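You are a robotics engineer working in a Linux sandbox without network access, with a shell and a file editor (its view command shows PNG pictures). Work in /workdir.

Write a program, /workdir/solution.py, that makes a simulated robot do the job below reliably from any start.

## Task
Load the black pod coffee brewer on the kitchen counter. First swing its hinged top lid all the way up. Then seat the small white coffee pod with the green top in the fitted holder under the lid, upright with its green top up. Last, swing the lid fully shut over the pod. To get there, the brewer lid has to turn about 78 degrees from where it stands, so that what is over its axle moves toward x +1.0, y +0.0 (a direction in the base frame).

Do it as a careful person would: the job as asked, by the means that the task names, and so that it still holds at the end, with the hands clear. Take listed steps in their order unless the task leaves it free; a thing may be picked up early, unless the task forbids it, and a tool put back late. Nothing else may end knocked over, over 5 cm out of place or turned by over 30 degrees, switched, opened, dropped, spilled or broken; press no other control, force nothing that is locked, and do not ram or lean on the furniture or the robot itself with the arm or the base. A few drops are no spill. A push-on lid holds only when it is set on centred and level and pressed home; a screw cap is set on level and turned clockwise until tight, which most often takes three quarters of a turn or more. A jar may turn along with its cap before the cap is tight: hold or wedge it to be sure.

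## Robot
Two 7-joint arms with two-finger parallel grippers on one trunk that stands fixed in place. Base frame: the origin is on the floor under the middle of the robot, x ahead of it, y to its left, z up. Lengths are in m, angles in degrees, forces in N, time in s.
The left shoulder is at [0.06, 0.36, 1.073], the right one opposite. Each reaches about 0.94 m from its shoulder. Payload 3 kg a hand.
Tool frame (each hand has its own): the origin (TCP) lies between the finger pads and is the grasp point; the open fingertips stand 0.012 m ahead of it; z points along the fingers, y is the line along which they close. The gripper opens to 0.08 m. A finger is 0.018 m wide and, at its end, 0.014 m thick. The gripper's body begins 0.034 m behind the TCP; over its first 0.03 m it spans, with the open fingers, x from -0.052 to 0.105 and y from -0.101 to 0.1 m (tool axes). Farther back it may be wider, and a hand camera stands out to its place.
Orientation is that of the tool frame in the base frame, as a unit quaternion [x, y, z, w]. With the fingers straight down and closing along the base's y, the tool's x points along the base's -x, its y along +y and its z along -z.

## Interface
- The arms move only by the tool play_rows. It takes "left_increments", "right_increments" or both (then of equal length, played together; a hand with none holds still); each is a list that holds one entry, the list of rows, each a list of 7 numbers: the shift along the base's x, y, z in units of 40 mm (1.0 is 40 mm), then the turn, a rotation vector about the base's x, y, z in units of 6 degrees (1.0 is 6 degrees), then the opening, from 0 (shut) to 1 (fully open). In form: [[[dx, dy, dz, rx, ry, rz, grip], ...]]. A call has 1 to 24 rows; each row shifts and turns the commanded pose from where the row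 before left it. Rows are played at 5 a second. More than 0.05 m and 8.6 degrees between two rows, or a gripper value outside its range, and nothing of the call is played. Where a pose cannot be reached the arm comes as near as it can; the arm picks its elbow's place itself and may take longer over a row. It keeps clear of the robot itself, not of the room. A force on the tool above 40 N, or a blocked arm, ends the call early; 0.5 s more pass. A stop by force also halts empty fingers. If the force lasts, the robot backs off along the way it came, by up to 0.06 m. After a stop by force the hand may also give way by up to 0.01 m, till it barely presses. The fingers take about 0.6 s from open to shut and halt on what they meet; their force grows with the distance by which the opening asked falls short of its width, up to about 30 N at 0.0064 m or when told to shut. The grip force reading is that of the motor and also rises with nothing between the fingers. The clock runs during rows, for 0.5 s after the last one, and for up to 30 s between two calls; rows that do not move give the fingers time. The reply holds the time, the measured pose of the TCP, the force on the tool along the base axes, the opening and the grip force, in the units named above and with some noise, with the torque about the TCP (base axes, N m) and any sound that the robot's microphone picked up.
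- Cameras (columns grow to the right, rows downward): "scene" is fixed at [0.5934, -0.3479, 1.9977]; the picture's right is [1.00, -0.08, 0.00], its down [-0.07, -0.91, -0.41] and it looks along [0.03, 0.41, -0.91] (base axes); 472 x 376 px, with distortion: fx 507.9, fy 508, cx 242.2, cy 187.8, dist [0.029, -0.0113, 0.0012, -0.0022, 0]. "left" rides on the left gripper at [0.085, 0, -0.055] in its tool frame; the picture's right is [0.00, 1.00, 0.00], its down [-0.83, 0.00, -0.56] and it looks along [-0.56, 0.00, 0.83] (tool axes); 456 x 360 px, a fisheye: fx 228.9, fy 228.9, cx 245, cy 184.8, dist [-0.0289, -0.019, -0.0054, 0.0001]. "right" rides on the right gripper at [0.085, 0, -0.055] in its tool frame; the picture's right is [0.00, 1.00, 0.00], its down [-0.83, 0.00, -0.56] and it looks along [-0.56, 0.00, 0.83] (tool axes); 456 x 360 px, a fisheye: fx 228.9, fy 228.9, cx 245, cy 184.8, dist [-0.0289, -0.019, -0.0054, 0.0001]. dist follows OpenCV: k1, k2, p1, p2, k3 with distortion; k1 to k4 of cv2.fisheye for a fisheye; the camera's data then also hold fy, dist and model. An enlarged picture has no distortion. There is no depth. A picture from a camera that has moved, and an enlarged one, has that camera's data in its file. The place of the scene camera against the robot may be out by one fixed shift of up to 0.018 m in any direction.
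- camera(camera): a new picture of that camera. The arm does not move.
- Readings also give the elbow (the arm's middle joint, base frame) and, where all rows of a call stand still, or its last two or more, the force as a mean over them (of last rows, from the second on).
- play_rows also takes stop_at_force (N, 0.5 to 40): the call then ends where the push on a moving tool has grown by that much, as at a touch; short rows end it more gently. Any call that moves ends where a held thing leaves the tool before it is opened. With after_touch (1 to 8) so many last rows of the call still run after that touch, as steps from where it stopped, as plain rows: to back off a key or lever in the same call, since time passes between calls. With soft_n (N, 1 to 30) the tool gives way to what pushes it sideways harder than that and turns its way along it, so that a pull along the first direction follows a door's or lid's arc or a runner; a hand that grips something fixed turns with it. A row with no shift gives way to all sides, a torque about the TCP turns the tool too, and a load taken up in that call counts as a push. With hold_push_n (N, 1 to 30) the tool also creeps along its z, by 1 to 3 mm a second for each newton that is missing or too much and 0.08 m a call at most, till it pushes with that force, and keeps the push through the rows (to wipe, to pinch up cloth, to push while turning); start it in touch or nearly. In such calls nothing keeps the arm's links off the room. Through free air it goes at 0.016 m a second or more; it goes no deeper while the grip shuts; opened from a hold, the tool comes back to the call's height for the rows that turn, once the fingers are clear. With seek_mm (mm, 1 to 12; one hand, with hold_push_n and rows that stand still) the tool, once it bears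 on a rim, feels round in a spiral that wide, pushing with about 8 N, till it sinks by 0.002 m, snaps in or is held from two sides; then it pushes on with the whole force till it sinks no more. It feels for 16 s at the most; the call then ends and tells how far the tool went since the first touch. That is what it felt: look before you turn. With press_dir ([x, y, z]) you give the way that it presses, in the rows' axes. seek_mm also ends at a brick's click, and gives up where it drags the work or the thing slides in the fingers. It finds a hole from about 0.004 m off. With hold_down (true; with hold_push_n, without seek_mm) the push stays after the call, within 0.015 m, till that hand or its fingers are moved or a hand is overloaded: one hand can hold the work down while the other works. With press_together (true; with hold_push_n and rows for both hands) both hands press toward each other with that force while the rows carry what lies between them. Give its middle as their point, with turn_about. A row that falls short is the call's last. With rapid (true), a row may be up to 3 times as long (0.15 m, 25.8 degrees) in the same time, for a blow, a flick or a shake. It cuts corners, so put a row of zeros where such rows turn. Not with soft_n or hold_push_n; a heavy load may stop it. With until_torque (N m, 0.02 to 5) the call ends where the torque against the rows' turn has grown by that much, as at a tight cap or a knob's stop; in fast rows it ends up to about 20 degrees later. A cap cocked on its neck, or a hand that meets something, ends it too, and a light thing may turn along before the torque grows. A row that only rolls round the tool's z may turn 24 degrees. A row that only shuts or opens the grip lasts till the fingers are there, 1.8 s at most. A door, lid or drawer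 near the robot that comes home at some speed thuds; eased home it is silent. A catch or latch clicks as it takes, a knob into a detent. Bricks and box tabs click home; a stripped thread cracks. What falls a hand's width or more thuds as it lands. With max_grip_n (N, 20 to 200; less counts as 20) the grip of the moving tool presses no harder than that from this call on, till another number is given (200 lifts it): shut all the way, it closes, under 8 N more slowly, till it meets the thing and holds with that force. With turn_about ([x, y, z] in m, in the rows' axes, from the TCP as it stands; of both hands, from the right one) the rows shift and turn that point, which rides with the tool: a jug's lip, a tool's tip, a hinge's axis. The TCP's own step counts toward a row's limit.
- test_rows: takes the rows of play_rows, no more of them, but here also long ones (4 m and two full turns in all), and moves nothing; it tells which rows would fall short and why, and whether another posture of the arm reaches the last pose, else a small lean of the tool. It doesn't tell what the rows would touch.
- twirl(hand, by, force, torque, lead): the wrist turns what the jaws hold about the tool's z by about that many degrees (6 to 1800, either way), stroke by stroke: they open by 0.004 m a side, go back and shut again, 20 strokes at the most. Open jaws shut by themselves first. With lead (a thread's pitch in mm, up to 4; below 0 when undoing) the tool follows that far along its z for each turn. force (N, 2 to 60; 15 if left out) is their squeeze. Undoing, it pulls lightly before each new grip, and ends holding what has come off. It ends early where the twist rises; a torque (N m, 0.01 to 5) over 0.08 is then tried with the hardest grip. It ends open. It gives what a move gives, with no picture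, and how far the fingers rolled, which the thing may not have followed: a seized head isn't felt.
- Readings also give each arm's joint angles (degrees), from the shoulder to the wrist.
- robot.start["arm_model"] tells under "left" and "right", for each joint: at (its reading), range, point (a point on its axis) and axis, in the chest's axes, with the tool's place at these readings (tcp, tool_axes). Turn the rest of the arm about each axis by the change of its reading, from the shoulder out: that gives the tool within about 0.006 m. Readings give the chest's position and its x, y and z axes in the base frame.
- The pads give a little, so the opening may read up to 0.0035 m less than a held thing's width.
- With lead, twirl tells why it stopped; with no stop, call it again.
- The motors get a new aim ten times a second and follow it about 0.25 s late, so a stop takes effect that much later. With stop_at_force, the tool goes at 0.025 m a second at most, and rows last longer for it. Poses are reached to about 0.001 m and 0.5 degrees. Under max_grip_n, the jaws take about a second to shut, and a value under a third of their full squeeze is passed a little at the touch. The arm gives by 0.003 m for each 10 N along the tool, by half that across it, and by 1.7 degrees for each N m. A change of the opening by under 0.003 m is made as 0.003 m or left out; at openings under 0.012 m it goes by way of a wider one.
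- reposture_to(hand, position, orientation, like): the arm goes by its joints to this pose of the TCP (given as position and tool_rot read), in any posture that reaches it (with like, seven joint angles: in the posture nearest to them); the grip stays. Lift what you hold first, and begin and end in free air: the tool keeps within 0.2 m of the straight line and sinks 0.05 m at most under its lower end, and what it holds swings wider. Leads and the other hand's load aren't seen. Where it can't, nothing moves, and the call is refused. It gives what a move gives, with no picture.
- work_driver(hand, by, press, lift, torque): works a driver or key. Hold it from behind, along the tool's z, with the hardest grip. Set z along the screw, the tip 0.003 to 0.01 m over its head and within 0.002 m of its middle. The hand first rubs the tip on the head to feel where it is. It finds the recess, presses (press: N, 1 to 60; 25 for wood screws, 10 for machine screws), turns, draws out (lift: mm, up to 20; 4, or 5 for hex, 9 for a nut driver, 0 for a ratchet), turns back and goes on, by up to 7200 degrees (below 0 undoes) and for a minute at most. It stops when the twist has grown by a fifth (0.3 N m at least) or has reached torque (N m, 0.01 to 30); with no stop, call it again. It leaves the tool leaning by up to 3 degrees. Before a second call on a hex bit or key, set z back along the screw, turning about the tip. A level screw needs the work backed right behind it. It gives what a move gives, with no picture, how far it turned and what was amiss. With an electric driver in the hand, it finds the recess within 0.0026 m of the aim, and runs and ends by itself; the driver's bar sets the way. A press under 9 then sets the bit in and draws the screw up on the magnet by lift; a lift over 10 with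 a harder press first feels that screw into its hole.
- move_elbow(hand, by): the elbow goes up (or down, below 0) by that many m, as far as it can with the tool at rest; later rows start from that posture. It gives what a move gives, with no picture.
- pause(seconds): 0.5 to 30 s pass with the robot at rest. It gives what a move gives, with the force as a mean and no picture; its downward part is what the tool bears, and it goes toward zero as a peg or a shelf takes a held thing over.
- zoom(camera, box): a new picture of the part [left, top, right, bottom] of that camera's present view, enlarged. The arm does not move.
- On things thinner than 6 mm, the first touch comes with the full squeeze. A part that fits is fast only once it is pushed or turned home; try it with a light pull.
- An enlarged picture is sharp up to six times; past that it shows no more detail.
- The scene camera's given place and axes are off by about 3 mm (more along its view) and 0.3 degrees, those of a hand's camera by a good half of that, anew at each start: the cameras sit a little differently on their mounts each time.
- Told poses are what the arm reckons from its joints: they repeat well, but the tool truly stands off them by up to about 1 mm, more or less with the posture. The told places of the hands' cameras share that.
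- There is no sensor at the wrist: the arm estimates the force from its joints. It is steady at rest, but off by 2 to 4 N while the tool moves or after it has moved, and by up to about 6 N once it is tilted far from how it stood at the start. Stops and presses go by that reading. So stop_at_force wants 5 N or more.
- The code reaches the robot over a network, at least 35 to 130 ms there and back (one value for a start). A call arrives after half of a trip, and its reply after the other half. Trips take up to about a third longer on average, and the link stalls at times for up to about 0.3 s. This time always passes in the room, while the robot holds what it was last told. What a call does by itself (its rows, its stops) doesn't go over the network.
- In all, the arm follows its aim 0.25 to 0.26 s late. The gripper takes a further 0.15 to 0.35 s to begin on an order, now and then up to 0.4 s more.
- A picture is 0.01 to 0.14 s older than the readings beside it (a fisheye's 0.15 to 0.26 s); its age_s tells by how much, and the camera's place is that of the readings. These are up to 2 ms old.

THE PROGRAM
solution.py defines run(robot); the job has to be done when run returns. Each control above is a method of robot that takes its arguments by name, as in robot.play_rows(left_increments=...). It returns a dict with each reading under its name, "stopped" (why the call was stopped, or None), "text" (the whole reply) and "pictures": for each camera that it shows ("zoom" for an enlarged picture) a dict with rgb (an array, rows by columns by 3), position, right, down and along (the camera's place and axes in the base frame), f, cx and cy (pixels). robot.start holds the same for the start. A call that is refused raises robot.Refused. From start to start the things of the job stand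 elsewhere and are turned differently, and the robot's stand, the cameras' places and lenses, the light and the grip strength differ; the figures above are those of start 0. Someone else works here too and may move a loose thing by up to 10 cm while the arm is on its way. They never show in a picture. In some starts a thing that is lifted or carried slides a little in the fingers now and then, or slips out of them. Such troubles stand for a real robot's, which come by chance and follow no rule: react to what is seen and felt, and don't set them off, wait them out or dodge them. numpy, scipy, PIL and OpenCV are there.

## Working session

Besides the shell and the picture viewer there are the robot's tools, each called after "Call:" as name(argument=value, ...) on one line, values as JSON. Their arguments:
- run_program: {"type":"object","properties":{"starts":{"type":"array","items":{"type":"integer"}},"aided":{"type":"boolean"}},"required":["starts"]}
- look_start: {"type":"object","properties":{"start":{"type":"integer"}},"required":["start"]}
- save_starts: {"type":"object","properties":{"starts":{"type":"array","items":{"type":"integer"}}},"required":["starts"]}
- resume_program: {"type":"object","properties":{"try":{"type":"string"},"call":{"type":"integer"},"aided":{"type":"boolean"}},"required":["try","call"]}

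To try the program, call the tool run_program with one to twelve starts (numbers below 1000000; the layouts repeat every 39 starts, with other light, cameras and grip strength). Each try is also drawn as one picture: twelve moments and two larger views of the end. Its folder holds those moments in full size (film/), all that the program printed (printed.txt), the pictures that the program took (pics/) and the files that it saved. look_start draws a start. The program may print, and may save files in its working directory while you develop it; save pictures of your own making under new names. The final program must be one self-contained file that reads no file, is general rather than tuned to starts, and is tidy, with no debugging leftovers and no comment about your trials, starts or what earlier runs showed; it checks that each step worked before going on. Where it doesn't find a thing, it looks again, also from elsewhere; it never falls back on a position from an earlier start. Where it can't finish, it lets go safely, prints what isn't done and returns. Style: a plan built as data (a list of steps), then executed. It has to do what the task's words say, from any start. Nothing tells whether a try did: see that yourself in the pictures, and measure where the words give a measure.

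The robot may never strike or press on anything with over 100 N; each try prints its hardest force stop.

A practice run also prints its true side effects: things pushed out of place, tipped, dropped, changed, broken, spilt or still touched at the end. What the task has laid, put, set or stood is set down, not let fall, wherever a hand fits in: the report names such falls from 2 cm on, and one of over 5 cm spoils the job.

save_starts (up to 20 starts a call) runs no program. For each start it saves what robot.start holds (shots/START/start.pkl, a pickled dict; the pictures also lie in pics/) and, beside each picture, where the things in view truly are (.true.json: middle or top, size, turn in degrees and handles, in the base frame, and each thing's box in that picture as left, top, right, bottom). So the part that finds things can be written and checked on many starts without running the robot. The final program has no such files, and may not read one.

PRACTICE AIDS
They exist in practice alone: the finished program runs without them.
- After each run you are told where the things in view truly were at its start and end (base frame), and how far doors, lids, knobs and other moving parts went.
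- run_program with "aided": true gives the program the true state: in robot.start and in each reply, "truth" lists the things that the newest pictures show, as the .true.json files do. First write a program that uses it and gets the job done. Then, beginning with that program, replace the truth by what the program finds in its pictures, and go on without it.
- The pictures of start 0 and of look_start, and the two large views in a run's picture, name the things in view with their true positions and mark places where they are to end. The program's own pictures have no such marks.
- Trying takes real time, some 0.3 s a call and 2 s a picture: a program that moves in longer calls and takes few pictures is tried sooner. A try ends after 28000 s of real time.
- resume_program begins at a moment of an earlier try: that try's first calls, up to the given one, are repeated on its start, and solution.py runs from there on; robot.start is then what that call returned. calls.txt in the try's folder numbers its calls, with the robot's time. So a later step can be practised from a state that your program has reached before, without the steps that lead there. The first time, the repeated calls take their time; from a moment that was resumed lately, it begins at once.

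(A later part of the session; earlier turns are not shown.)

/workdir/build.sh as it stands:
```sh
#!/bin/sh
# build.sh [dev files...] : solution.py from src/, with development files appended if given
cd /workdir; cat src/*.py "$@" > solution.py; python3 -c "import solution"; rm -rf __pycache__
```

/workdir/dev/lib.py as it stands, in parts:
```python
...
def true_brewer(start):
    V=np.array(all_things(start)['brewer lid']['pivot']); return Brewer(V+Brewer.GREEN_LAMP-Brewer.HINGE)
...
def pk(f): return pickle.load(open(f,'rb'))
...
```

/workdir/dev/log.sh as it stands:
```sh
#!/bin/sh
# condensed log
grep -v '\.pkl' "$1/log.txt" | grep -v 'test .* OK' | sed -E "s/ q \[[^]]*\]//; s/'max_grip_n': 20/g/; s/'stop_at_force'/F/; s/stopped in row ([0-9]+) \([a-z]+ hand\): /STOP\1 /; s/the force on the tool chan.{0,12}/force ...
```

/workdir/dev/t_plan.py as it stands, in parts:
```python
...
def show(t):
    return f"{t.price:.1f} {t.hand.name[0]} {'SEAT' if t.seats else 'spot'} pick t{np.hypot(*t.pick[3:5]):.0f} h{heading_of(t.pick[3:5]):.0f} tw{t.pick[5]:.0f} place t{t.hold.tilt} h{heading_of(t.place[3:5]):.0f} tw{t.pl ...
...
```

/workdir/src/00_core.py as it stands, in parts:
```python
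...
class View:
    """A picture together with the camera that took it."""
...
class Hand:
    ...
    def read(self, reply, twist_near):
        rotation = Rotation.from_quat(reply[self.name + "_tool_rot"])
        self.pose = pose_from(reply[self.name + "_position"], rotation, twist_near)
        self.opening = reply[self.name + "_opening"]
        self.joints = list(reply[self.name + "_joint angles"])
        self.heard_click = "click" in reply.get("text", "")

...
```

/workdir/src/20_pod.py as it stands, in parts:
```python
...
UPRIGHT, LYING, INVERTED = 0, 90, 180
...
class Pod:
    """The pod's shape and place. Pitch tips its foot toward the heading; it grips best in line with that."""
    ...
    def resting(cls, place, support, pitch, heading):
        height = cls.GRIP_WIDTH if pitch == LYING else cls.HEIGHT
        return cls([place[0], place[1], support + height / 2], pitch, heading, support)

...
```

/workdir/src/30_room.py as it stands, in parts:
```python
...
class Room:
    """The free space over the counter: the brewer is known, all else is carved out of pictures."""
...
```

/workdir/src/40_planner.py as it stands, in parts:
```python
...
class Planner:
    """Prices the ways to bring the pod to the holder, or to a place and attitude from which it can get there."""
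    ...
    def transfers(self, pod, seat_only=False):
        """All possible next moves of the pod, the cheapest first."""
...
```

View /workdir/runs/019_start23/film.png

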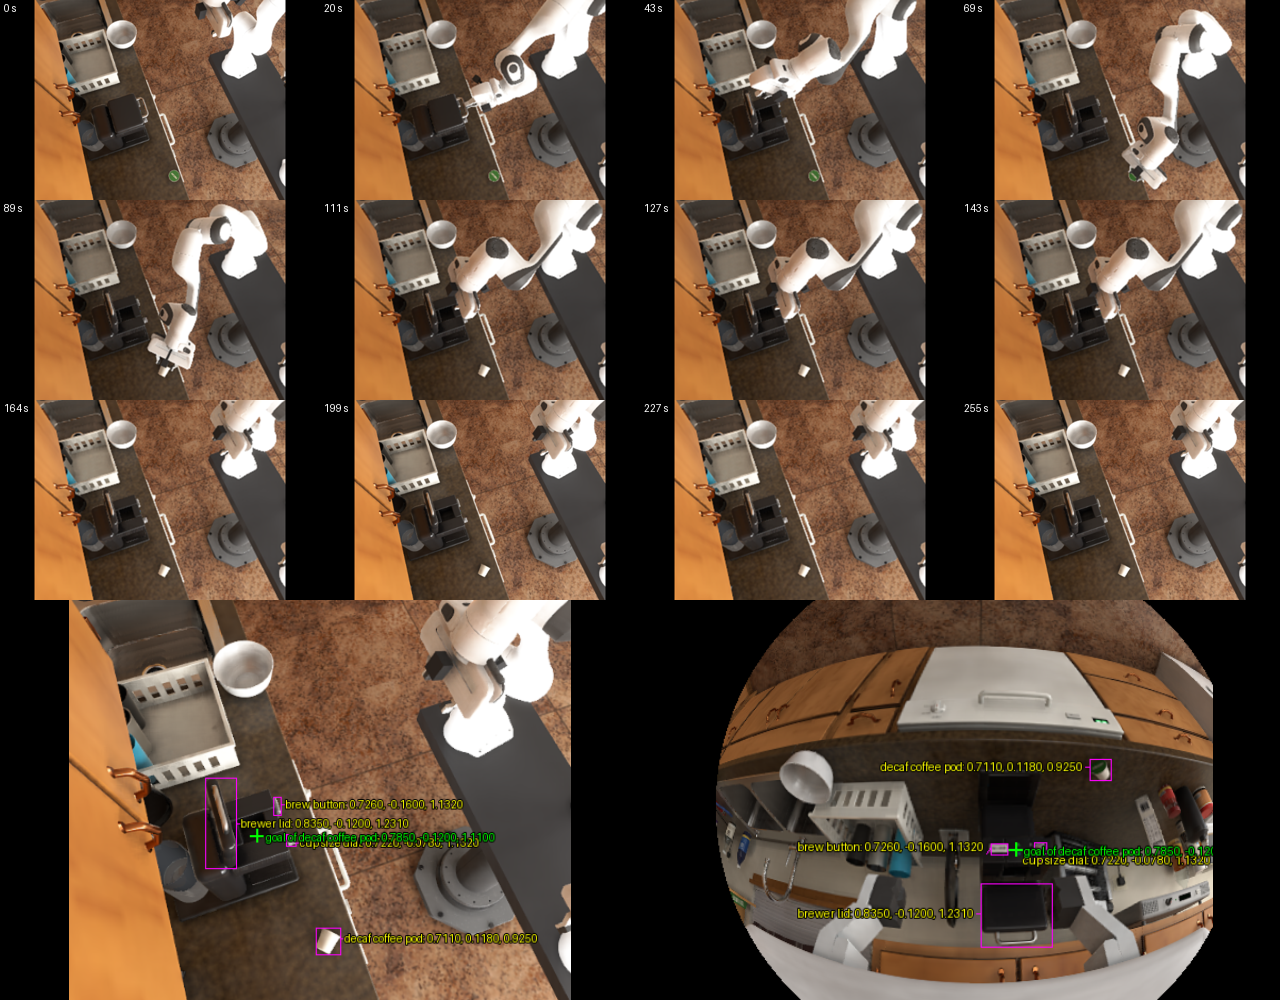

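```bash
cd /workdir && cat dev/t_tight.py dev/spy.py dev/main.py; ls runs/019_start23 | head -30; cat src/10_brewer.py src/20_pod.py
```

```text
exec(open('/workdir/dev/t_map.py').read().split("if __name__")[0]); exec(open('/workdir/dev/t_plan.py').read().split("if __name__")[0].split('\n',1)[1])
def dense(B):
    out=[]
    for p in ref_clutter(B):
        from scipy.spatial import ConvexHull
        out.append(ConvexHull(p).equations)
    return out
DENSE=np.vstack([WITH_FINGERS]+[np.array(box_corners([-w,w],np.linspace(-0.101,0.101,41),[z])) for w,z in((0.022,-0.034),(0.026,-0.05),(0.03,-0.065),(0.03,-0.08),(0.03,-0.095))])
def true_gap(B,poses):
    E=dense(B); g=1
    for pose in poses:
        pts=pose[:3]+rotation_of(pose).apply(DENSE[:,:3])
        g=min(g,*[((pts@e[:,:3].T+e[:,3]).max(1)-DENSE[:,3]).min() for e in E])
    return g*1000
if __name__=='__main__':
  pass
  for s,V in PAIRS:
    B=true_brewer(s); B.lid=80; P=true_pod(s); R=Room(B,V,P); T=Planner(R,hands).transfers(P); l=B.local(P.centre)
    if not T: print(s,'NONE',l); continue
    b=T[0]; r1=R.routes(b.hand,b.hand.lookout,shifted(b.pick,HOVER)); r2=R.routes(b.hand,shifted(b.pick,LIFT),over_holder(R.brewer,b.place) if b.seats else shifted(b.place,LIFT),True)
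    print(s,np.round(l[:2],2),show(b),len(T),len(r1),len(r2),'gap %.0f'%true_gap(B,[b.pick,shifted(b.pick,LIFT)]), 'way %.0f %.0f'%(true_gap(B,subdivided([b.hand.lookout,*r1[0]],0.01,5)),true_gap(B,subdivided([shifted(b.pick,LIFT),*r2[0]],0.01,5))) if r1 and r2 else '')


# ======== development harness
import pickle as _pk, time as _time
class Spy:
    def __init__(s, robot):
        s._r = robot; s.start = robot.start; s.Refused = robot.Refused; s.n = 0; s.truth = {}; s.log = open('log.txt', 'w'); s.tag = ''; s.last = robot.start
        s._note(robot.start)
    def _note(s, r):
        T = r.get('truth') or []
        if isinstance(T, dict): T = T.get('things', [])
        for t in T:
            k = {'brewer lid': 'lid', 'decaf coffee pod': 'pod'}.get(t['name'])
            if k: s.truth[k] = t
    def say(s, *a):
        print(*a, file=s.log); s.log.flush()
    def brief(s):
        l, p = s.truth.get('lid'), s.truth.get('pod')
        return f"lid {l and (l['now'], l['pivot'])} pod {p and (p['centre'], p['tilt'], p['yaw'])}"
    def __getattr__(s, name):
        f = getattr(s._r, name)
        def call(**kw):
            r = f(**kw); s._note(r); s.n += 1
            if name in ('camera', 'zoom'):
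                p = dict(list(r['pictures'].values())[0]); p['truth'] = dict(s.truth); p['readings'] = {k: v for k, v in s.last.items() if k.startswith(('left_', 'right_'))}
                fn = f"p{s.n:03d}_{kw['camera']}_{name}{'_' + s.tag if s.tag else ''}.pkl"; _pk.dump(p, open(fn, 'wb')); s.say(s.n, fn, kw.get('box', ''))
            elif name == 'test_rows':
                s.say(s.n, 'test', list(kw)[0][:5], 'OK' if 'every row is in reach' in r else r['text'][:300].replace('\n', ' | '))
            else:
                s.last = r; h = kw.get('hand') or ('left' if 'left_increments' in kw else 'right'); rows = kw.get(h + '_increments', [[]])[0]
                s.say(s.n, 't', r['clock'], h, len(rows), {k: v for k, v in kw.items() if 'incr' not in k and k not in ('position', 'orientation', 'like')}, r[h + '_position'], 'F', r[h + '_wrist_force'], 'op', r[h + '_opening'], 'q', np.round(r[h + '_joint angles']).astype(int).tolist(),
                      (r['stopped'] or '')[:60], [l for l in r['text'].split('\n') if 'heard' in l], s.brief())
            return r
        return call
_run = run
def run(robot):
    R = Spy(robot)
    def err(p):
        t = R.truth.get('pod')
        return f"pitch {p.pitch:.0f} h {p.heading:.0f} at {np.round(p.centre, 3)}" + (f" err {np.round((p.centre - t['centre']) * 1000, 1)} tilt {t['tilt']} yaw {t['yaw']}" if t else '')
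    def wrap(cls, name, fmt, loud=False):
        f = getattr(cls, name)
        def g(*a, **k):
            old = R.tag; R.tag = name if name in ('held_pod', 'examine', 'face_handle', 'pod_is_seated') else old
            try: r = f(*a, **k)
            finally: R.tag = old
            m = f'# {name}: {fmt(r, *a)}'; R.say(m)
            if loud: print(m)
            return r
        setattr(cls, name, g)
    wrap(Job, 'examine', lambda r, *a: f'{a[1].name} {r[0]:.2f} {err(r[1])}')
    wrap(Job, 'held_pod', lambda r, *a: err(r))
    wrap(Job, 'face_handle', lambda r, j: f'{r:.1f} {R.brief()} lamp {j.brewer.lamp.round(4)} head {j.brewer.heading:.1f}')
    wrap(Job, 'follow_brewer', lambda r, j, h: j.brewer.at([0, 0, 0]).round(4))
    wrap(Job, 'plan_transfer', lambda t, *a: f"{t.price:.1f} {t.hand.name[0]} {'SEAT' if t.seats else 'spot'} pick t{np.hypot(*t.pick[3:5]):.0f} h{heading_of(t.pick[3:5]):.0f} tw{t.pick[5]:.0f} place t{t.hold.tilt} h{heading_of(t.place[3:5]):.0f} tw{t.place[5]:.0f} pitch{t.hold.pitch}", True)
    wrap(Job, 'put_in_holder', lambda r, *a: R.brief())
    try: before(R)
    except NameError: pass
    _run(R)
calls.txt
film
film.png
log.txt
p003_right_zoom.pkl
p004_right_zoom.pkl
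p005_left_camera.pkl
p006_right_camera.pkl
p009_right_zoom.pkl
p012_right_zoom_face_handle.pkl
p013_right_camera_face_handle.pkl
p027_right_camera_face_handle.pkl
p030_left_camera.pkl
p031_right_camera.pkl
p032_left_zoom_examine.pkl
p037_right_zoom_examine.pkl
p056_left_camera.pkl
p057_right_camera.pkl
p058_left_zoom_examine.pkl
p059_left_zoom_examine.pkl
p062_right_zoom.pkl
p063_right_zoom.pkl
p066_left_camera.pkl
p067_right_camera.pkl
p068_left_zoom_examine.pkl
p069_left_zoom_examine.pkl
p070_left_zoom_examine.pkl
p071_right_zoom_examine.pkl
p072_right_zoom_examine.pkl
p073_scene_camera.pkl
# ---------------------------------------------------------------- the brewer

HANDLE_LIKENESS = 1.0


class Brewer:
    """The brewer's build and place. Its frame: on the counter under the hinge, x toward its back."""

    HINGE = np.array([0.0, 0.0, 0.262])
    GREEN_LAMP = np.array([-0.116, 0.0, 0.210])
    LAMP_SPACING = 0.02
    LAMP_SIZE = 0.0055
    BAR = np.array([-0.139, 0.0, 0.001])
    BAR_RADIUS = 0.00525
    LID_UP = 80.0
    TRAY_HEIGHT = 0.027
    DECK_HEIGHT = 0.25
    HOLDER = np.array([-0.06, 0.0, 0.2])
    BODY_BOXES = np.array([
        [[-0.116, -0.070, 0.180], [0.060, 0.070, DECK_HEIGHT]],   # head
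        [[-0.131, -0.056, 0.208], [-0.116, 0.056, 0.236]],        # button and dial
        [[-0.005, -0.075, 0.000], [0.200, 0.075, 0.280]],         # column and tank
        [[-0.135, -0.080, 0.000], [0.000, 0.080, TRAY_HEIGHT]]])  # drip tray
    LID_BOXES = np.array([
        [[-0.118, -0.065, -0.011], [0.005, 0.065, 0.011]],        # lid, about the hinge
        [[-0.145, -0.044, -0.005], [-0.118, 0.044, 0.007]]])      # handle

    def __init__(self, lamp, heading=0.0, lid=0.0):
        self.lamp, self.heading, self.lid = np.array(lamp), heading, lid

    @property
    def counter_height(self):
        return self.lamp[2] - self.GREEN_LAMP[2]

    def at(self, local):
        return self.lamp + (np.asarray(local) - self.GREEN_LAMP) @ turn("z", self.heading).as_matrix().T

    def local(self, points):
        return self.GREEN_LAMP + (points - self.lamp) @ turn("z", self.heading).as_matrix()

    def bar(self, angle):
        return self.at(self.HINGE + turn("y", angle).apply(self.BAR))

    def bar_angle(self, point):
        arm = self.local(point) - self.HINGE
        return math.degrees(math.atan2(arm[2], -arm[0]) - math.atan2(self.BAR[2], -self.BAR[0]))

    def distance(self, points):
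        """How far the points are from the brewer; below zero inside it."""
        body = self.local(points)
        lid = (body - self.HINGE) @ turn("y", self.lid).as_matrix()
        return np.minimum(box_distance(body, self.BODY_BOXES), box_distance(lid, self.LID_BOXES))

    def hides(self, point, eye):
        return self.distance(np.linspace(eye, point, 200)).min() < 0

    def resting_places(self, eye, ray, above):
        """Points of the ray that lie this far above the deck, the tray or the counter, with that height."""
        for level, box in ((self.DECK_HEIGHT, 0), (self.TRAY_HEIGHT, 3), (0.0, None)):
            height = self.counter_height + level
            point = eye + ray * (height + above - eye[2]) / min(ray[2], -1e-3)
            supported = box is None or box_distance(self.local(point - above * UP), self.BODY_BOXES[[box]]) < 0.005
            if supported and not self.hides(point, eye):
                yield point, height


def box_distance(points, boxes):
    nearest = np.inf
    for low, high in boxes:
        beyond = np.maximum(low - points, points - high)
        outside = np.linalg.norm(np.maximum(beyond, 0), axis=-1)
        nearest = np.minimum(nearest, outside + np.minimum(beyond.max(axis=-1), 0))
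    return nearest


def blobs(mask, least_area):
    """The middle and the area of each patch in the mask."""
    _, _, stats, middles = cv2.connectedComponentsWithStats(mask.astype(np.uint8))
    return [(middle, area) for middle, area in zip(middles[1:], stats[1:, cv2.CC_STAT_AREA]) if area >= least_area]


def meeting_point(lines):
    """The point nearest to all the lines, each an origin and a direction."""
    across = [np.eye(3) - np.outer(direction, direction) for _, direction in lines]
    return np.linalg.solve(sum(across), sum(m @ origin for m, (origin, _) in zip(across, lines)))


def coloured_spots(view, channel, *others):
    """The patches in which one colour channel stands out from the surroundings, cut at half their strength."""
    rgb = cv2.GaussianBlur(view.rgb, (0, 0), 0.8)
    excess = rgb[..., channel] - rgb[..., others].max(axis=-1)
    excess -= cv2.medianBlur(np.clip(excess + 128, 0, 255).astype(np.uint8), 51) - 128.0
    peak = cv2.dilate(excess, np.ones((9, 9)))
    return blobs((excess > peak / 2) & (peak > 10) & (view.tint(channel, *others) > 0.08), 5)


def lamp_lines(view):
    """Two lines through the green lamp, from the sight of it and of the blue lamp over it; or None."""
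    best, least_error = None, 1.0
    spots = itertools.product(coloured_spots(view, 1, 0, 2), coloured_spots(view, 2, 0, 1))
    for (green, green_area), (blue, blue_area) in spots:
        shades = [view.rgb[round(row), round(column)].max() for column, row in (green, blue, (green + blue) / 2)]
        if np.linalg.norm(green - blue) < 5 or shades[2] > 0.8 * min(shades[:2]):
            continue
        to_green, to_blue = view.rays([green, blue])
        lines = [(view.origin, to_green), (view.origin - Brewer.LAMP_SPACING * UP, to_blue)]
        offset = meeting_point(lines) - view.origin
        distance = offset @ to_green
        if not 0.05 < distance < 1.0:
            continue
        widths = np.sqrt(np.array([green_area, blue_area]) * 4 / math.pi)
        blurred_width = math.hypot(Brewer.LAMP_SIZE * view.focal[0] / distance, 3)
        error = max(np.linalg.norm(offset - distance * to_green) / 0.0015,
                    np.abs(np.log(widths / blurred_width)).max() / 0.6)
        if error < least_error:
            best, least_error = lines, error
    return best


def handle_likeness(view, brewer, angle):
    """How well the picture shows a light bar with two sharp edges before a black lid at this angle."""
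    def shades(points):
        return np.log(8 + np.stack([view.sample(view.rgb[..., c], points) for c in range(3)], axis=-1))

    middle, along = brewer.bar(angle), level_direction(brewer.heading + 90)
    across = Brewer.BAR_RADIUS * unit(np.cross(along, middle - view.origin))
    lines = middle + np.outer([-1.25, -0.75, 0, 0.75, 1.25], across)
    bar = shades(lines[:, None] + np.outer(np.linspace(-0.027, 0.027, 12), along))
    lid_front = list(itertools.product([-0.11], [-0.055, 0.055], [-0.004, 0, 0.004]))
    lid = shades(brewer.at(Brewer.HINGE + turn("y", angle).apply(lid_front)))
    edges = np.linalg.norm(np.median(bar[[1, 3]] - bar[[0, 4]], axis=1), axis=-1)
    return math.sqrt(edges.prod()) + 1.5 * (bar[1:4].mean() - np.percentile(lid.mean(axis=1), 70))


def heading_from_handle(view):
    """Which way the brewer faces, from a view down on its lamps and its shut lid's handle."""
    lamp, headings = meeting_point(lamp_lines(view)), np.arange(-30, 30.1, 0.5)
    scores = np.array([max(handle_likeness(view, Brewer(lamp, heading), angle) for angle in np.arange(-2, 2.1, 0.25))
                       for heading in headings])
    return float(np.average(headings, weights=np.maximum(scores - scores.max() + 0.5, 0)))


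# ---------------------------------------------------------------- the pod

UPRIGHT, LYING, INVERTED = 0, 90, 180
POD_LIKENESS, SURE_POD_LIKENESS = 0.6, 0.82


class Pod:
    """The pod's shape and place. Pitch tips its foot toward the heading; it grips best in line with that."""

    HEIGHT = 0.044
    GRIP_WIDTH = 0.03
    ROUND = np.array([level_direction(angle) for angle in range(0, 360, 20)])
    CUP = np.vstack([0.017 * ROUND - 0.022 * UP, 0.0214 * ROUND + 0.019 * UP])
    RIM = np.vstack([0.0243 * ROUND + 0.019 * UP, 0.0243 * ROUND + 0.022 * UP])
    TOP_RADIUS = 0.023
    TOP = TOP_RADIUS * ROUND + 0.022 * UP

    def __init__(self, centre, pitch, heading, support=-math.inf):
        self.centre, self.pitch, self.heading, self.support = np.array(centre), pitch, heading, support
        self.matrix = Rotation.from_euler("yz", [-pitch, heading], degrees=True).as_matrix()

    @classmethod
    def resting(cls, place, support, pitch, heading):
        height = cls.GRIP_WIDTH if pitch == LYING else cls.HEIGHT
        return cls([place[0], place[1], support + height / 2], pitch, heading, support)

    def rests_like(self, other):
        swing = wrapped(self.heading - other.heading, 360 if self.pitch == LYING else 90)
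        return self.pitch == other.pitch and (abs(swing) < 10 or self.pitch == INVERTED)

    def at(self, local):
        return self.centre + local @ self.matrix.T

    def mask(self, view, parts, scale=1.0):
        """How much of each pixel these parts of the pod cover."""
        floor = [-math.inf, -math.inf, self.support - (scale - 1) * self.GRIP_WIDTH / 2]
        return view.cover([np.maximum(self.at(part * scale), floor) for part in parts])

    def shows_top(self, view):
        return (view.origin - self.at(self.HEIGHT / 2 * UP)) @ self.matrix[:, 2] > 0


class PodMatcher:
    """Compares drawings of the pod with a close-up picture."""

    def __init__(self, view, fingers=()):
        self.sharp, self.view = view, view.halved()
        self.visible = 1 - self.view.cover(fingers)
        green = np.clip((self.view.tint(1, 0, 2) - 0.06) / 0.12, 0, 1)
        green = cv2.morphologyEx(green, cv2.MORPH_CLOSE, cv2.getStructuringElement(cv2.MORPH_ELLIPSE, (13, 13)))
        pale = cv2.GaussianBlur(np.log(self.view.rgb.min(axis=-1) + 12), (0, 0), 0.8)
        ground = ndimage.percentile_filter(cv2.resize(pale, (19, 19), interpolation=cv2.INTER_AREA), 35, 11)
        lighter = pale - cv2.resize(ground, pale.shape[::-1])
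        white = np.minimum(np.clip((lighter - 0.2) / 0.35, 0, 1), 1 - green)
        edges = np.tanh(np.hypot(*np.gradient(pale)) / 0.12)
        self.features = np.array([white, green, 1 - green, edges])

    def weights(self, pod):
        """What each feature of each pixel counts for or against this pod."""
        whole = pod.mask(self.view, [Pod.CUP, Pod.RIM])
        halo = pod.mask(self.view, [Pod.CUP, Pod.RIM], 1.3) - whole
        top = pod.mask(self.view, [Pod.TOP] if pod.shows_top(self.view) else [])
        cup, top, halo, outline = np.array([whole - top, top, halo, whole * (1 - whole)]) * self.visible
        colours = np.array([cup - 0.5 * halo, top - cup - halo, -top]) / max(cup.sum() + top.sum(), 400)
        return np.array([*(0.65 * colours), 0.35 * outline / max(outline.sum(), 10)])

    def score(self, pod):
        """About 1 for a perfect likeness, about 0 for none."""
        return float(np.vdot(self.weights(pod), self.features))

    def slid_to_best(self, pod):
        """The pod, moved along its support by up to a quarter of the picture to where it fits best."""
        scores = signal.fftconvolve(self.features, self.weights(pod)[:, ::-1, ::-1], "same", (1, 2)).sum(axis=0)
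        shifts = (np.indices(scores.shape).reshape(2, -1).T - np.array(scores.shape) // 2)[:, ::-1]
        near = np.linalg.norm(shifts, axis=1) < max(scores.shape) / 4
        pixel = self.view.project(pod.centre) + shifts[near][scores.ravel()[near].argmax()]
        return Pod(self.view.on_level(pixel, pod.centre[2])[0], pod.pitch, pod.heading, pod.support)

    def fit(self, build, steps, rounds=70):
        """The best of the pods build(*changes), with its score; steps are the first changes to try."""
        corners = np.vstack([np.zeros(len(steps)), np.diag(steps)])
        best = optimize.minimize(lambda changes: -self.score(build(*changes)), corners[0], method="Nelder-Mead",
                                 options={"initial_simplex": corners, "maxfev": rounds})
        return -best.fun, build(*best.x)

    def refit(self, pod):
        def moved(dx, dy, swing=0.0):
            return Pod(pod.centre + [dx, dy, 0], pod.pitch, pod.heading + swing, pod.support)
        return self.fit(moved, [0.004, 0.004, 15] if pod.pitch == LYING else [0.004, 0.004])

    def resting_pod(self, place, support):
        """The pod that best explains the picture near this place, standing or lying, with its score."""
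        attitudes = [(UPRIGHT, 0), (INVERTED, 0)] + [(LYING, heading) for heading in range(0, 360, 30)]
        rough = [Pod.resting(place, support, *attitude) for attitude in attitudes]
        for _ in range(2):
            rough = [max(pod, self.slid_to_best(pod), key=self.score) for pod in rough]
        score, pod = max(map(self.refit, sorted(rough, key=self.score)[-4:]), key=lambda found: found[0])
        if pod.pitch == UPRIGHT:
            pod = Pod(pod.centre, UPRIGHT, self.lettering_heading(pod), support)
        return score, pod

    def hanging_pod(self, place, heading):
        """The pod that best explains the picture near this place, upright unless it clearly leans, with its score."""
        def refit(pod, steps):
            def moved(dx, dy, dz, pitch=0.0):
                return Pod(pod.centre + [dx, dy, dz], pod.pitch + pitch, heading)
            return self.fit(moved, steps, 120)

        rough = [Pod(place + ahead * level_direction(heading), UPRIGHT, heading) for ahead in (-0.01, 0, 0.008)]
        upright = leaning = max((refit(pod, [0.005, 0.003, 0.005]) for pod in rough), key=lambda found: found[0])
        for _ in range(2):
            leaning = refit(leaning[1], [0.005, 0.003, 0.005, 8])
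        return leaning if abs(leaning[1].pitch) > 8 else upright

    def lettering_heading(self, pod):
        """The direction of the print on the top, which runs along the sides that the fingers hold best."""
        spots = np.mgrid[-0.019:0.019:60j, -0.019:0.019:60j].reshape(2, -1).T
        spots = spots[np.linalg.norm(spots, axis=1) < 0.019]
        points = pod.centre + np.column_stack([spots, np.full(len(spots), Pod.HEIGHT / 2)])
        pale = self.sharp.sample(self.sharp.rgb.min(axis=-1), points)
        letters = spots[pale >= np.percentile(pale, 90)]
        return heading_of(np.linalg.eigh(np.cov(letters.T))[1][:, 1])


def counter_colour(view, brewer):
    beside = np.mgrid[-0.13:0.05:10j, -0.4:0.4:40j, 0:0:1j].reshape(3, -1).T
    points = brewer.at(beside[np.abs(beside[:, 1]) > 0.1])
    return np.array([np.nanmedian(view.sample(view.rgb[..., c], points, np.nan)) for c in range(3)])


def pod_hints(view, brewer):
    """Places, each with its support's height, where a green or white patch has the pod's size. Green first."""
    green = view.tint(1, 0, 2) > 0.15
    white = view.rgb.min(axis=-1) > 2.2 * counter_colour(view, brewer).min()
    hints = []
    for mask, above, least in ((green, 0.035, 0.1), (white | green, 0.02, 0.45)):
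        for middle, area in sorted(blobs(mask, 8), key=lambda blob: -blob[1]):
            for place, support in brewer.resting_places(view.origin, view.rays(middle)[0], above):
                size = area / (Pod.HEIGHT * view.focal[0] / np.linalg.norm(place - view.origin)) ** 2
                x, y, _ = brewer.local(place)
                known = any(np.linalg.norm(place - other) < 0.04 for other, _ in hints)
                if least < size < 2.2 and -0.3 < x < 0.35 and abs(y) < 0.9 and not known:
                    hints.append((place, support))
    return hints
```

```bash
cd /workdir && cat dev/t_plan.py | head -40; cat dev/base.py | head -30; cat dev/t_map.py | head -30
```

```text
exec(open('/workdir/dev/lib.py').read())
class FR: start=pk('/workdir/shots/0/start.pkl')
hands=[Hand(FR,'left'),Hand(FR,'right')]
def room_for(s,src=19):
    d=f'/workdir/runs/012_start{src}'; V=[View(pk(glob.glob(d+f'/*{c}_camera_lookout.pkl')[0])) for c in('left','right')]
    R=Room(true_brewer(src),V,true_pod(src)); R.brewer=true_brewer(s); R.brewer.lid=80; return R
def show(t):
    return f"{t.price:.1f} {t.hand.name[0]} {'SEAT' if t.seats else 'spot'} pick t{np.hypot(*t.pick[3:5]):.0f} h{heading_of(t.pick[3:5]):.0f} tw{t.pick[5]:.0f} place t{t.hold.tilt} h{heading_of(t.place[3:5]):.0f} tw{t.place[5]:.0f} pitch{t.hold.pitch}"
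if __name__=='__main__':
  for s in range(39):
    R=room_for(s,18); P=true_pod(s); t=time.time(); T=Planner(R,hands).transfers(P); t1=time.time()-t
    l=R.brewer.local(P.centre)
    if not T: print(s,'NONE',l); continue
    b=T[0]; t=time.time(); r1=R.routes(b.hand,b.hand.lookout,shifted(b.pick,HOVER)); r2=R.routes(b.hand,shifted(b.pick,LIFT),over_holder(R.brewer,b.place) if b.seats else shifted(b.place,LIFT),True)
    print(s,np.round(R.brewer.at([0,0,0])[:2],3),np.round(l[:2],2),show(b),len(T),len(r1),len(r2),f'{t1:.1f}s {time.time()-t:.1f}s')
import numpy as np, pickle, math
from scipy.spatial.transform import Rotation as Rot
DOWN=Rot.from_quat([0,1,0,0])
def ori(tilt,yaw=0,roll=0):
    return Rot.from_euler('z',yaw,degrees=True)*Rot.from_euler('y',-tilt,degrees=True)*DOWN*Rot.from_euler('z',roll,degrees=True)
class Bot:
    def __init__(s,robot):
        s.r=robot; s.last=robot.start; s.n=0
        s.grip={h:min(1,robot.start[h+'_opening']/0.08) for h in('left','right')}
        s.cmd={h:s.pose(h) for h in('left','right')}
    def pose(s,h): return np.array(s.last[h+'_position']),Rot.from_quat(s.last[h+'_tool_rot'])
    def rows(s,h,way,step=0.04,turn=7,grip=None):
        p,R=s.pose(h); rows=[]
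        if grip is not None: s.grip[h]=grip
        for q,Q in way:
            d=np.array(q)-p; w=np.degrees((Q*R.inv()).as_rotvec())
            n=max(1,math.ceil(np.linalg.norm(d)/step),math.ceil(np.linalg.norm(w)/turn))
            rows+=[[*map(float,d/n/0.04),*map(float,w/n/6),float(s.grip[h])]]*n
            p,R=np.array(q),Q
        return rows
    def show(s,h,tag=''):
        l=s.last; print(tag,h,'t',l['clock'],l[h+'_position'],'F',l[h+'_wrist_force'],'M',l[h+'_moment'],'op',l[h+'_opening'],l[h+'_grip_force'],'q',l[h+'_joint angles'],'stop',l['stopped'],list(l.get('pictures',{})))
    def move(s,h,way,step=0.04,turn=7,grip=None,**kw):
        rows=s.rows(h,way,step,turn,grip)
        for i in range(0,len(rows),24):
            s.last=s.r.play_rows(**{h+'_increments':[rows[i:i+24]]},**kw)
            if s.last['stopped']: break
        s.show(h)
        print('   err',np.round((s.pose(h)[0]-way[-1][0])*1000,1),np.round(np.degrees((s.pose(h)[1]*way[-1][1].inv()).as_rotvec()),1))
        return s.last
exec(open('/workdir/dev/lib.py').read())
from scipy.spatial import cKDTree
def pairs():
    for d in sorted(glob.glob('/workdir/runs/012_*')):
        yield int(d.split('start')[1]),[View(pk(glob.glob(d+f'/*{c}_camera_lookout.pkl')[0])) for c in('left','right')]
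    for d in sorted(glob.glob('/workdir/runs/01[34]_*')):
        F=sorted(glob.glob(d+'/*_camera.pkl'))
        if len(F)>=4: yield int(d.split('start')[1]),[View(pk(f)) for f in F[2:4]]
PAIRS=list(pairs())
def evaluate(name,verbose=False):
    out=[]
    for s,V in PAIRS:
        B=true_brewer(s); R=Room(B,V,true_pod(s)); ref=ref_clutter(B)
        def cl(p): return ndimage.map_coordinates(R.clutter,((B.local(p)-R.LOW)/R.CELL).T,order=1,mode="nearest")-R.OUTLINE_EXCESS
        miss=[cl(p[p[:,2]>0.95]).max()*1000 for p in ref]
        g=B.at(np.mgrid[-0.19:0.07:0.01,0.13:0.56:0.01,0.04:0.16:0.02].reshape(3,-1).T)
        far=cKDTree(np.vstack(ref)).query(g)[0]>0.03
        out.append([*miss,np.sum((cl(g)<0)&far)*2,(R.edge)*1000])
        if verbose: print(s,np.round(out[-1]))
    out=np.array(out); print(name,'mean',out.mean(0).round(),'max',out.max(0).round())
if __name__=='__main__':
    evaluate('now',True)
```

```bash
cd /workdir && cat dev/lib.py | head -20; cat > dev/t_23.py <<'EOF'
exec(open('/workdir/dev/t_plan.py').read().split("if __name__")[0])
d='/workdir/runs/019_start23/'
V=[View(pk(d+f)) for f in('p056_left_camera.pkl','p057_right_camera.pkl')]
B=true_brewer(23); B.lid=80
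for h in (44,224):
    P=Pod.resting([0.712,0.118],B.counter_height,LYING,h)
    R=Room(B,V,P); T=Planner(R,hands).transfers(P)
    print(h,len(T),'seats',sum(t.seats for t in T),'staged',sum((not t.seats and t.hold.pitch==UPRIGHT) for t in T))
    for t in T[:4]: print('  ',show(t))
    for t in [t for t in T if t.seats][:3]: print('  S',show(t))
EOF
python3 dev/t_23.py; grep -c test runs/019_start23/log.txt; grep -n 'test' runs/019_start23/log.txt | grep -v OK | head
```

```text
import sys,glob,pickle,json,time,os
for _f in sorted(glob.glob('/workdir/src/*.py')): exec(compile(open(_f).read(),_f,'exec'))
from PIL import Image
np.set_printoptions(precision=3,suppress=True,linewidth=200)
def things(start): return json.load(open(glob.glob(f'/workdir/shots/{start%39}/pics/*scene.true.json')[0]))['things']
def all_things(start):
    out={}
    for f in glob.glob(f'/workdir/shots/{start%39}/pics/*.true.json'):
        for t in json.load(open(f))['things']: out[t['name']]=t
    return out
def true_brewer(start):
    V=np.array(all_things(start)['brewer lid']['pivot']); return Brewer(V+Brewer.GREEN_LAMP-Brewer.HINGE)
def true_pod(start):
    t=all_things(start)['decaf coffee pod']; return Pod(t['centre'],0,t['yaw'],0.91)
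def pk(f): return pickle.load(open(f,'rb'))
def overlay(m,pod):
    v=m.view; im=v.rgb.copy(); w=pod.mask(v,[Pod.CUP,Pod.RIM])>0.5; t=pod.mask(v,[Pod.TOP] if pod.shows_top(v) else [])>0.5
    wh,gr=m.features[:2]; cls=np.stack([wh,np.maximum(wh,gr),wh],-1)*255; cls[m.visible<0.5]=(90,90,160)
    for a in(im,cls):
        a[w^ndimage.binary_erosion(w)]=(255,0,0); a[t^ndimage.binary_erosion(t)]=(0,0,255)
44 80 seats 4 staged 4
   1.4 r SEAT pick t50 h44 tw-224 place t40 h0 tw0 pitch0
   3.4 r spot pick t20 h44 tw-44 place t20 h30 tw-30 pitch90
   3.4 l spot pick t5 h-46 tw46 place t5 h-60 tw60 pitch90
   3.4 l spot pick t5 h-46 tw46 place t5 h-60 tw60 pitch90
  S 1.4 r SEAT pick t50 h44 tw-224 place t40 h0 tw0 pitch0
  S 3.9 r SEAT pick t40 h44 tw-224 place t50 h0 tw0 pitch0
  S 4.3 l SEAT pick t50 h44 tw136 place t40 h-15 tw15 pitch0
224 73 seats 1 staged 0
   3.5 l spot pick t5 h-136 tw136 place t5 h30 tw-30 pitch90
   3.5 l spot pick t5 h-136 tw136 place t5 h30 tw-30 pitch90
   4.1 l spot pick t20 h-136 tw136 place t20 h30 tw-30 pitch90
   4.1 l spot pick t20 h-136 tw136 place t20 h30 tw-30 pitch90
  S 8.2 l SEAT pick t40 h-136 tw-44 place t50 h0 tw0 pitch0
30
```

```bash
cd /workdir && cp -r src /tmp/src_v3 && ./build.sh && awk 'length>120{print FILENAME": "FNR": "length}' src/*.py; python3 -m pyflakes solution.py 2>&1 | head; python3 - <<'EOF'
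import re,ast,collections
s=open('/workdir/solution.py').read()
t=ast.parse(s); names=set()
for n in ast.walk(t):
    if isinstance(n,(ast.FunctionDef,ast.ClassDef)): names.add(n.name)
    elif isinstance(n,ast.Name) and isinstance(n.ctx,ast.Store): names.add(n.id)
    elif isinstance(n,ast.Attribute) and isinstance(n.ctx,ast.Store): names.add(n.attr)
    elif isinstance(n,ast.arg): names.add(n.arg)
    elif isinstance(n,ast.alias): names.add(n.asname or n.name)
print([n for n in names if len(re.findall(r'\b'+re.escape(n)+r'\b',s))<2])
EOF
for s in 15 33 22; do echo == $s; sh dev/log.sh runs/019_start$s | grep -B3 -A2 -E "left the|held thing|'hand'" | cut -c1-200; done
```

```text
src/30_room.py: 65: 123
src/50_job.py: 351: 125
python3.13: No module named pyflakes
['run']
== 15
81 t 127.7 l 3 {g} [0.7673 0.1288 0.9341] F [1.5 1.0 1.1] op 0.0519  lid (80.0 [0.845 -0.17 1.172]) pod ([0.769 0.129 0.925] 90 -60.0)
82 t 129.3 l 5 {} [0.7674 0.1292 0.9933] F [-0.3 1.4 1.4] op 0.0519  lid (80.0 [0.845 -0.17 1.172]) pod ([0.769 0.129 0.925] 90 -60.0)
84 t 134.7 l 22 {} [0.3807 0.2993 1.3291] F [2.3 -0.6 2.0] op 0.0519  lid (80.0 [0.845 -0.17 1.172]) pod ([0.769 0.129 0.925] 90 -60.0)
85 t 136.9 l 0 {'hand': 'left'} [0.3799 0.3002 1.33] F [-0.1 0.9 1.7] op 0.0519  lid (80.0 [0.845 -0.17 1.172]) pod ([0.769 0.129 0.925] 90 -60.0)
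# examine: l 0.96 pitch 90 h 210 at [0.771 0.127 0.925] err [ 2.1 -2.3  0.2] tilt 90 yaw -60.0
# plan_transfer: 4.4 r spot pick t50 h30 tw-210 place t40 h0 tw-0 pitch0
--
132 t 216.3 r 3 {g} [0.694 -0.3485 0.957] F [0.9 -2.1 0.5] op 0.0294  lid (80.0 [0.845 -0.17 1.172]) pod ([0.707 -0.349 0.932] 180 90.0)
133 t 217.7 r 4 {} [0.6939 -0.3482 0.9871] F [2.9 -1.4 -0.8] op 0.0294  lid (80.0 [0.845 -0.17 1.172]) pod ([0.707 -0.348 0.962] 180 89.0)
135 t 223.7 r 24 {} [0.6584 0.0618 0.9737] F [-0.3 -1.8 0.5] op 0.0294  lid (80.0 [0.845 -0.17 1.172]) pod ([0.681 0.072 0.953] 110 -102.0)
136 t 226.3 r 11 {} [0.6872 0.2007 0.9684] F [1.5 -3.4 1.2] op 0.0 STOP9 the held thing l the tool; lid (80.0 [0.845 -0.17 1.172]) pod ([0.673 0.233 0.925] 90 -65.0)
137 t 227.5 r 3 {g} [0.6872 0.2007 0.9684] F [1.4 -3.0 1.4] op 0.0  lid (80.0 [0.845 -0.17 1.172]) pod ([0.673 0.233 0.925] 90 -65.0)
138 t 229.2 r 3 {g} [0.6872 0.2007 0.9684] F [1.5 -2.9 1.4] op 0.0239  lid (80.0 [0.845 -0.17 1.172]) pod ([0.673 0.233 0.925] 90 -65.0)
139 t 231.8 r 5 {F: 15} [0.6597 0.1743 1.0013] F [1.4 -2.8 0.6] op 0.0239  lid (80.0 [0.845 -0.17 1.172]) pod ([0.673 0.233 0.925] 90 -65.0)
141 t 237.8 r 24 {} [0.4506 -0.1061 1.2483] F [1.3 -1.1 0.5] op 0.0239  lid (80.0 [0.845 -0.17 1.172]) pod ([0.673 0.233 0.925] 90 -65.0)
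142 t 240.1 r 9 {} [0.3806 -0.2004 1.3315] F [-0.2 0.1 -0.9] op 0.0239  lid (80.0 [0.845 -0.17 1.172]) pod ([0.673 0.233 0.925] 90 -65.0)
143 t 242.4 r 0 {'hand': 'right'} [0.3801 -0.1995 1.3298] F [2.4 0.7 1.4] op 0.0239  lid (80.0 [0.845 -0.17 1.172]) pod ([0.673 0.233 0.925] 90 -65.0)
145 t 245.8 r 12 {} [0.735 -0.1695 1.2805] F [2.8 -2.3 -0.1] op 0.0239  lid (80.0 [0.845 -0.17 1.172]) pod ([0.673 0.233 0.925] 90 -65.0)
# follow_brewer: [ 0.845  -0.1703  0.9102]
--
216 t 366.4 r 4 {} [0.6474 -0.1686 1.1832] F [1.6 0.5 2.2] op 0.0237  lid (-0.0 [0.845 -0.17 1.172]) pod ([0.787 -0.171 1.132] 0 -91.0)
# face_handle: 0.0 lid (-0.0 [0.845 -0.17 1.172]) pod ([0.787 -0.171 1.132] 0 -91.0) lamp [ 0.729  -0.1691  1.1202] head -0.6
219 t 371.7 r 20 {} [0.3788 -0.2002 1.3298] F [1.7 -0.5 0.5] op 0.0237  lid (-0.0 [0.845 -0.17 1.172]) pod ([0.787 -0.171 1.132] 0 -91.0)
220 t 377.6 r 0 {'hand': 'right'} [0.3801 -0.2005 1.3298] F [0.8 -1.5 1.4] op 0.0237  lid (-0.0 [0.845 -0.17 1.172]) pod ([0.787 -0.171 1.132] 0 -91.0)
== 33
51 t 82.4 l 5 {} [0.6902 0.0231 0.9958] F [-0.9 0.6 -0.6] op 0.0514  lid (80.0 [0.845 -0.17 1.172]) pod ([0.716 0.008 0.925] 90 -175.0)
53 t 89.2 l 24 {} [0.4498 0.2367 1.2543] F [0.9 0.9 0.4] op 0.0514  lid (80.0 [0.845 -0.17 1.172]) pod ([0.716 0.008 0.925] 90 -175.0)
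54 t 91.4 l 8 {} [0.3799 0.299 1.3302] F [-0.3 0.7 0.5] op 0.0514  lid (80.0 [0.845 -0.17 1.172]) pod ([0.716 0.008 0.925] 90 -175.0)
55 t 94.0 l 0 {'hand': 'left'} [0.3802 0.3001 1.33] F [0.1 1.1 0.1] op 0.0514  lid (80.0 [0.845 -0.17 1.172]) pod ([0.716 0.008 0.925] 90 -175.0)
# examine: l 0.93 pitch 90 h 330 at [0.715 0.009 0.925] err [-1.5  0.6 -0.2] tilt 90 yaw -175.0
60 t 99.2 l 11 {} [0.573 0.0593 1.1847] F [0.1 1.8 0.5] op 0.0514  lid (80.0 [0.845 -0.17 1.172]) pod ([0.716 0.008 0.925] 90 -175.0)
--
78 t 131.2 l 3 {g} [0.7728 0.1277 0.9346] F [-1.1 2.5 1.5] op 0.0521  lid (80.0 [0.845 -0.17 1.172]) pod ([0.775 0.128 0.925] 90 31.0)
79 t 132.8 l 5 {} [0.7718 0.1277 0.993] F [-0.5 2.4 0.0] op 0.0521  lid (80.0 [0.845 -0.17 1.172]) pod ([0.775 0.128 0.925] 90 31.0)
81 t 138.4 l 22 {} [0.3788 0.2994 1.3289] F [0.1 0.5 1.5] op 0.0521  lid (80.0 [0.845 -0.17 1.172]) pod ([0.775 0.128 0.925] 90 31.0)
82 t 140.1 l 0 {'hand': 'left'} [0.3801 0.3001 1.33] F [0.0 1.5 0.2] op 0.0521  lid (80.0 [0.845 -0.17 1.172]) pod ([0.775 0.128 0.925] 90 31.0)
# examine: l 0.71 pitch 90 h 303 at [0.804 0.628 0.925] err [ 2.910e+01  4.998e+02 -2.000e-01] tilt 90 yaw 31.0
# examine: l 0.97 pitch 90 h 212 at [0.773 0.128 0.925] err [-1.6  0.3 -0.2] tilt 90 yaw 31.0
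--
94 t 163.5 r 6 {F: 8} [0.7526 0.1126 0.9356] F [3.1 1.3 -0.2] op 0.0797  lid (80.0 [0.845 -0.17 1.172]) pod ([0.775 0.128 0.925] 90 31.0)
95 t 166.7 r 3 {g} [0.7526 0.1125 0.9353] F [3.2 1.2 -0.4] op 0.0293  lid (80.0 [0.845 -0.17 1.172]) pod ([0.776 0.128 0.925] 90 51.0)
96 t 167.9 r 3 {g} [0.7526 0.1125 0.9353] F [3.2 1.2 -0.3] op 0.0293  lid (80.0 [0.845 -0.17 1.172]) pod ([0.776 0.128 0.925] 90 54.0)
97 t 169.3 r 3 {} [0.7528 0.114 0.9646] F [3.4 1.2 0.0] op 0.0178 STOP3 the held thing l the tool; lid (80.0 [0.845 -0.17 1.172]) pod ([0.767 0.126 0.925] 90 37.0)
98 t 170.5 r 3 {g} [0.753 0.1138 0.9646] F [3.2 1.1 0.0] op 0.0  lid (80.0 [0.845 -0.17 1.172]) pod ([0.767 0.126 0.925] 90 37.0)
99 t 172.1 r 3 {g} [0.753 0.1137 0.9647] F [3.2 1.1 -0.1] op 0.024  lid (80.0 [0.845 -0.17 1.172]) pod ([0.767 0.126 0.925] 90 37.0)
--
157 t 273.9 r 3 {g} [0.6968 -0.3469 0.9577] F [3.3 1.8 0.0] op 0.0295  lid (80.0 [0.845 -0.17 1.172]) pod ([0.706 -0.346 0.932] 180 0.0)
158 t 275.1 r 3 {} [0.6964 -0.3471 0.9865] F [3.7 0.9 -1.1] op 0.0295  lid (80.0 [0.845 -0.17 1.172]) pod ([0.706 -0.347 0.961] 180 0.0)
160 t 281.2 r 24 {} [0.6634 0.0636 0.972] F [2.0 0.0 -0.6] op 0.0295  lid (80.0 [0.845 -0.17 1.172]) pod ([0.686 0.07 0.958] 107 112.0)
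161 t 283.3 r 11 {} [0.6843 0.1544 0.9691] F [1.0 2.0 -1.1] op 0.0019 STOP6 the held thing l the tool; lid (80.0 [0.845 -0.17 1.172]) pod ([0.661 0.182 0.925] 90 -19.0)
162 t 284.5 r 3 {g} [0.6844 0.1543 0.969] F [1.1 2.2 -1.2] op 0.0  lid (80.0 [0.845 -0.17 1.172]) pod ([0.661 0.182 0.925] 90 -19.0)
163 t 286.1 r 3 {g} [0.6844 0.1543 0.969] F [1.3 2.2 -1.2] op 0.024  lid (80.0 [0.845 -0.17 1.172]) pod ([0.661 0.182 0.925] 90 -19.0)
== 22
96 t 164.4 r 3 {g} [0.7044 0.0701 0.9576] F [0.4 -1.8 1.0] op 0.0295  lid (80.0 [0.845 -0.17 1.172]) pod ([0.705 0.071 0.932] 0 136.0)
97 t 165.6 r 3 {g} [0.7044 0.0701 0.9576] F [0.5 -1.8 1.1] op 0.0295  lid (80.0 [0.845 -0.17 1.172]) pod ([0.705 0.071 0.932] 0 136.0)
98 t 167.0 r 4 {} [0.7039 0.0696 0.9878] F [-0.9 -1.6 -1.2] op 0.0295  lid (80.0 [0.845 -0.17 1.172]) pod ([0.704 0.07 0.963] 1 137.0)
100 t 170.2 r 12 {} [0.7502 -0.1314 1.2263] F [-0.4 -0.5 1.3] op 0.0126 STOP10 the held thing l the tool ['heard: thud'] lid (80.0 [0.845 -0.17 1.172]) pod ([0.663 0.107 0.927] 90 164.0)
101 t 171.4 r 3 {g} [0.7502 -0.1317 1.2262] F [0.8 -2.5 0.8] op 0.0  lid (80.0 [0.845 -0.17 1.172]) pod ([0.663 0.107 0.925] 90 -36.0)
102 t 173.0 r 3 {g} [0.7503 -0.1317 1.2262] F [0.7 -2.6 0.9] op 0.0241  lid (80.0 [0.845 -0.17 1.172]) pod ([0.663 0.107 0.925] 90 -36.0)
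--
154 t 269.9 r 4 {} [0.6483 -0.1712 1.1842] F [-0.7 0.7 1.6] op 0.0238  lid (-0.0 [0.845 -0.17 1.172]) pod ([0.787 -0.17 1.132] 0 0.0)
# face_handle: 0.0 lid (-0.0 [0.845 -0.17 1.172]) pod ([0.787 -0.17 1.132] 0 0.0) lamp [ 0.7304 -0.1702  1.1209] head 0.5
157 t 275.3 r 20 {} [0.3799 -0.1996 1.3304] F [1.7 -0.8 -0.1] op 0.0238  lid (-0.0 [0.845 -0.17 1.172]) pod ([0.787 -0.17 1.132] 0 0.0)
158 t 281.1 r 0 {'hand': 'right'} [0.3805 -0.2005 1.3305] F [-0.5 -1.3 -0.6] op 0.0238  lid (-0.0 [0.845 -0.17 1.172]) pod ([0.787 -0.17 1.132] 0 0.0)
```

```bash
cd /workdir && python3 - <<'EOF'
import glob,re,numpy as np
n=0
for f in sorted(glob.glob('runs/*/log.txt')):
    n+=1; prev=None; piv0=None; out=[]
    for l in open(f):
        m=re.match(r"(\d+) t ([\d.]+) (left|right) .*?\} \[(.*?)\] F .* lid \(([-\d.]+), \[(.*?)\]\) pod \(\[(.*?)\]",l)
        if not m: continue
        tcp,piv,pod=[np.array(eval(m[i])) for i in (4,6,7)]
        if piv0 is None: piv0=piv
        if np.linalg.norm(piv-piv0)>0.005: out.append(f'brewer {m[1]} {(piv-piv0).round(3)}'); piv0=piv
        if prev is not None and np.linalg.norm(pod-prev[0])>0.01 and abs(pod[2]-prev[0][2])<0.002 and prev[0][2]<0.935 and np.linalg.norm(prev[1]-prev[0])>0.045: out.append(f'pod call {m[1]} {(pod-prev[0]).round(3)} tcp-dist {np.linalg.norm(prev[1]-prev[0]):.2f}->{np.linalg.norm(tcp-prev[0]):.2f}')
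        prev=pod,tcp
    if out: print(f,out)
print(n)
EOF
```

```text
runs/014_start10/log.txt ['pod call 33 [0.058 0.017 0.   ] tcp-dist 0.58->0.09', 'pod call 38 [0.014 0.004 0.   ] tcp-dist 0.11->0.09']
runs/014_start22/log.txt ['pod call 59 [ 0.053 -0.051  0.   ] tcp-dist 0.64->0.07']
runs/014_start26/log.txt ['pod call 59 [-0.05   0.062  0.   ] tcp-dist 0.56->0.09']
runs/014_start7/log.txt ['pod call 46 [ 0.047 -0.07   0.   ] tcp-dist 0.09->0.03']
runs/015_start21/log.txt ['pod call 35 [0.047 0.067 0.   ] tcp-dist 0.09->0.03']
runs/015_start26/log.txt ['pod call 62 [ 0.059 -0.001  0.   ] tcp-dist 0.55->0.08']
runs/015_start31/log.txt ['pod call 67 [-0.03  -0.058  0.   ] tcp-dist 0.09->0.03']
runs/015_start35/log.txt ['pod call 89 [ 0.051 -0.067  0.   ] tcp-dist 0.30->0.07']
runs/016_start14/log.txt ['pod call 38 [ 0.056 -0.012  0.   ] tcp-dist 0.30->0.09', 'pod call 43 [ 0.029 -0.006  0.   ] tcp-dist 0.11->0.10']
runs/016_start31/log.txt ['pod call 64 [-0.018 -0.068  0.   ] tcp-dist 0.57->0.08', 'pod call 69 [-0.004 -0.018  0.   ] tcp-dist 0.11->0.09']
runs/016_start35/log.txt ['pod call 68 [-0.022 -0.073  0.   ] tcp-dist 0.09->0.03']
runs/016_start5/log.txt ['pod call 48 [0.095 0.012 0.   ] tcp-dist 0.57->0.08']
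runs/017_start23/log.txt ['pod call 35 [ 0.021 -0.072  0.   ] tcp-dist 0.09->0.03']
runs/017_start36/log.txt ['pod call 35 [ 0.07  -0.058  0.   ] tcp-dist 0.09->0.02']
runs/018_start15/log.txt ['pod call 112 [-0.07 -0.01  0.  ] tcp-dist 0.17->0.07', 'pod call 117 [-0.021 -0.003  0.   ] tcp-dist 0.10->0.08']
runs/018_start20/log.txt ['pod call 36 [ 0.014 -0.056  0.   ] tcp-dist 0.69->0.08', 'pod call 41 [ 0.01  -0.036  0.   ] tcp-dist 0.10->0.09']
runs/019_start15/log.txt ['pod call 36 [ 0.064 -0.02   0.   ] tcp-dist 0.62->0.08']
runs/019_start22/log.txt ['pod call 42 [-0.068  0.005  0.   ] tcp-dist 0.09->0.03']
runs/019_start35/log.txt ['pod call 71 [-0.016 -0.057  0.   ] tcp-dist 0.09->0.03']
91
```

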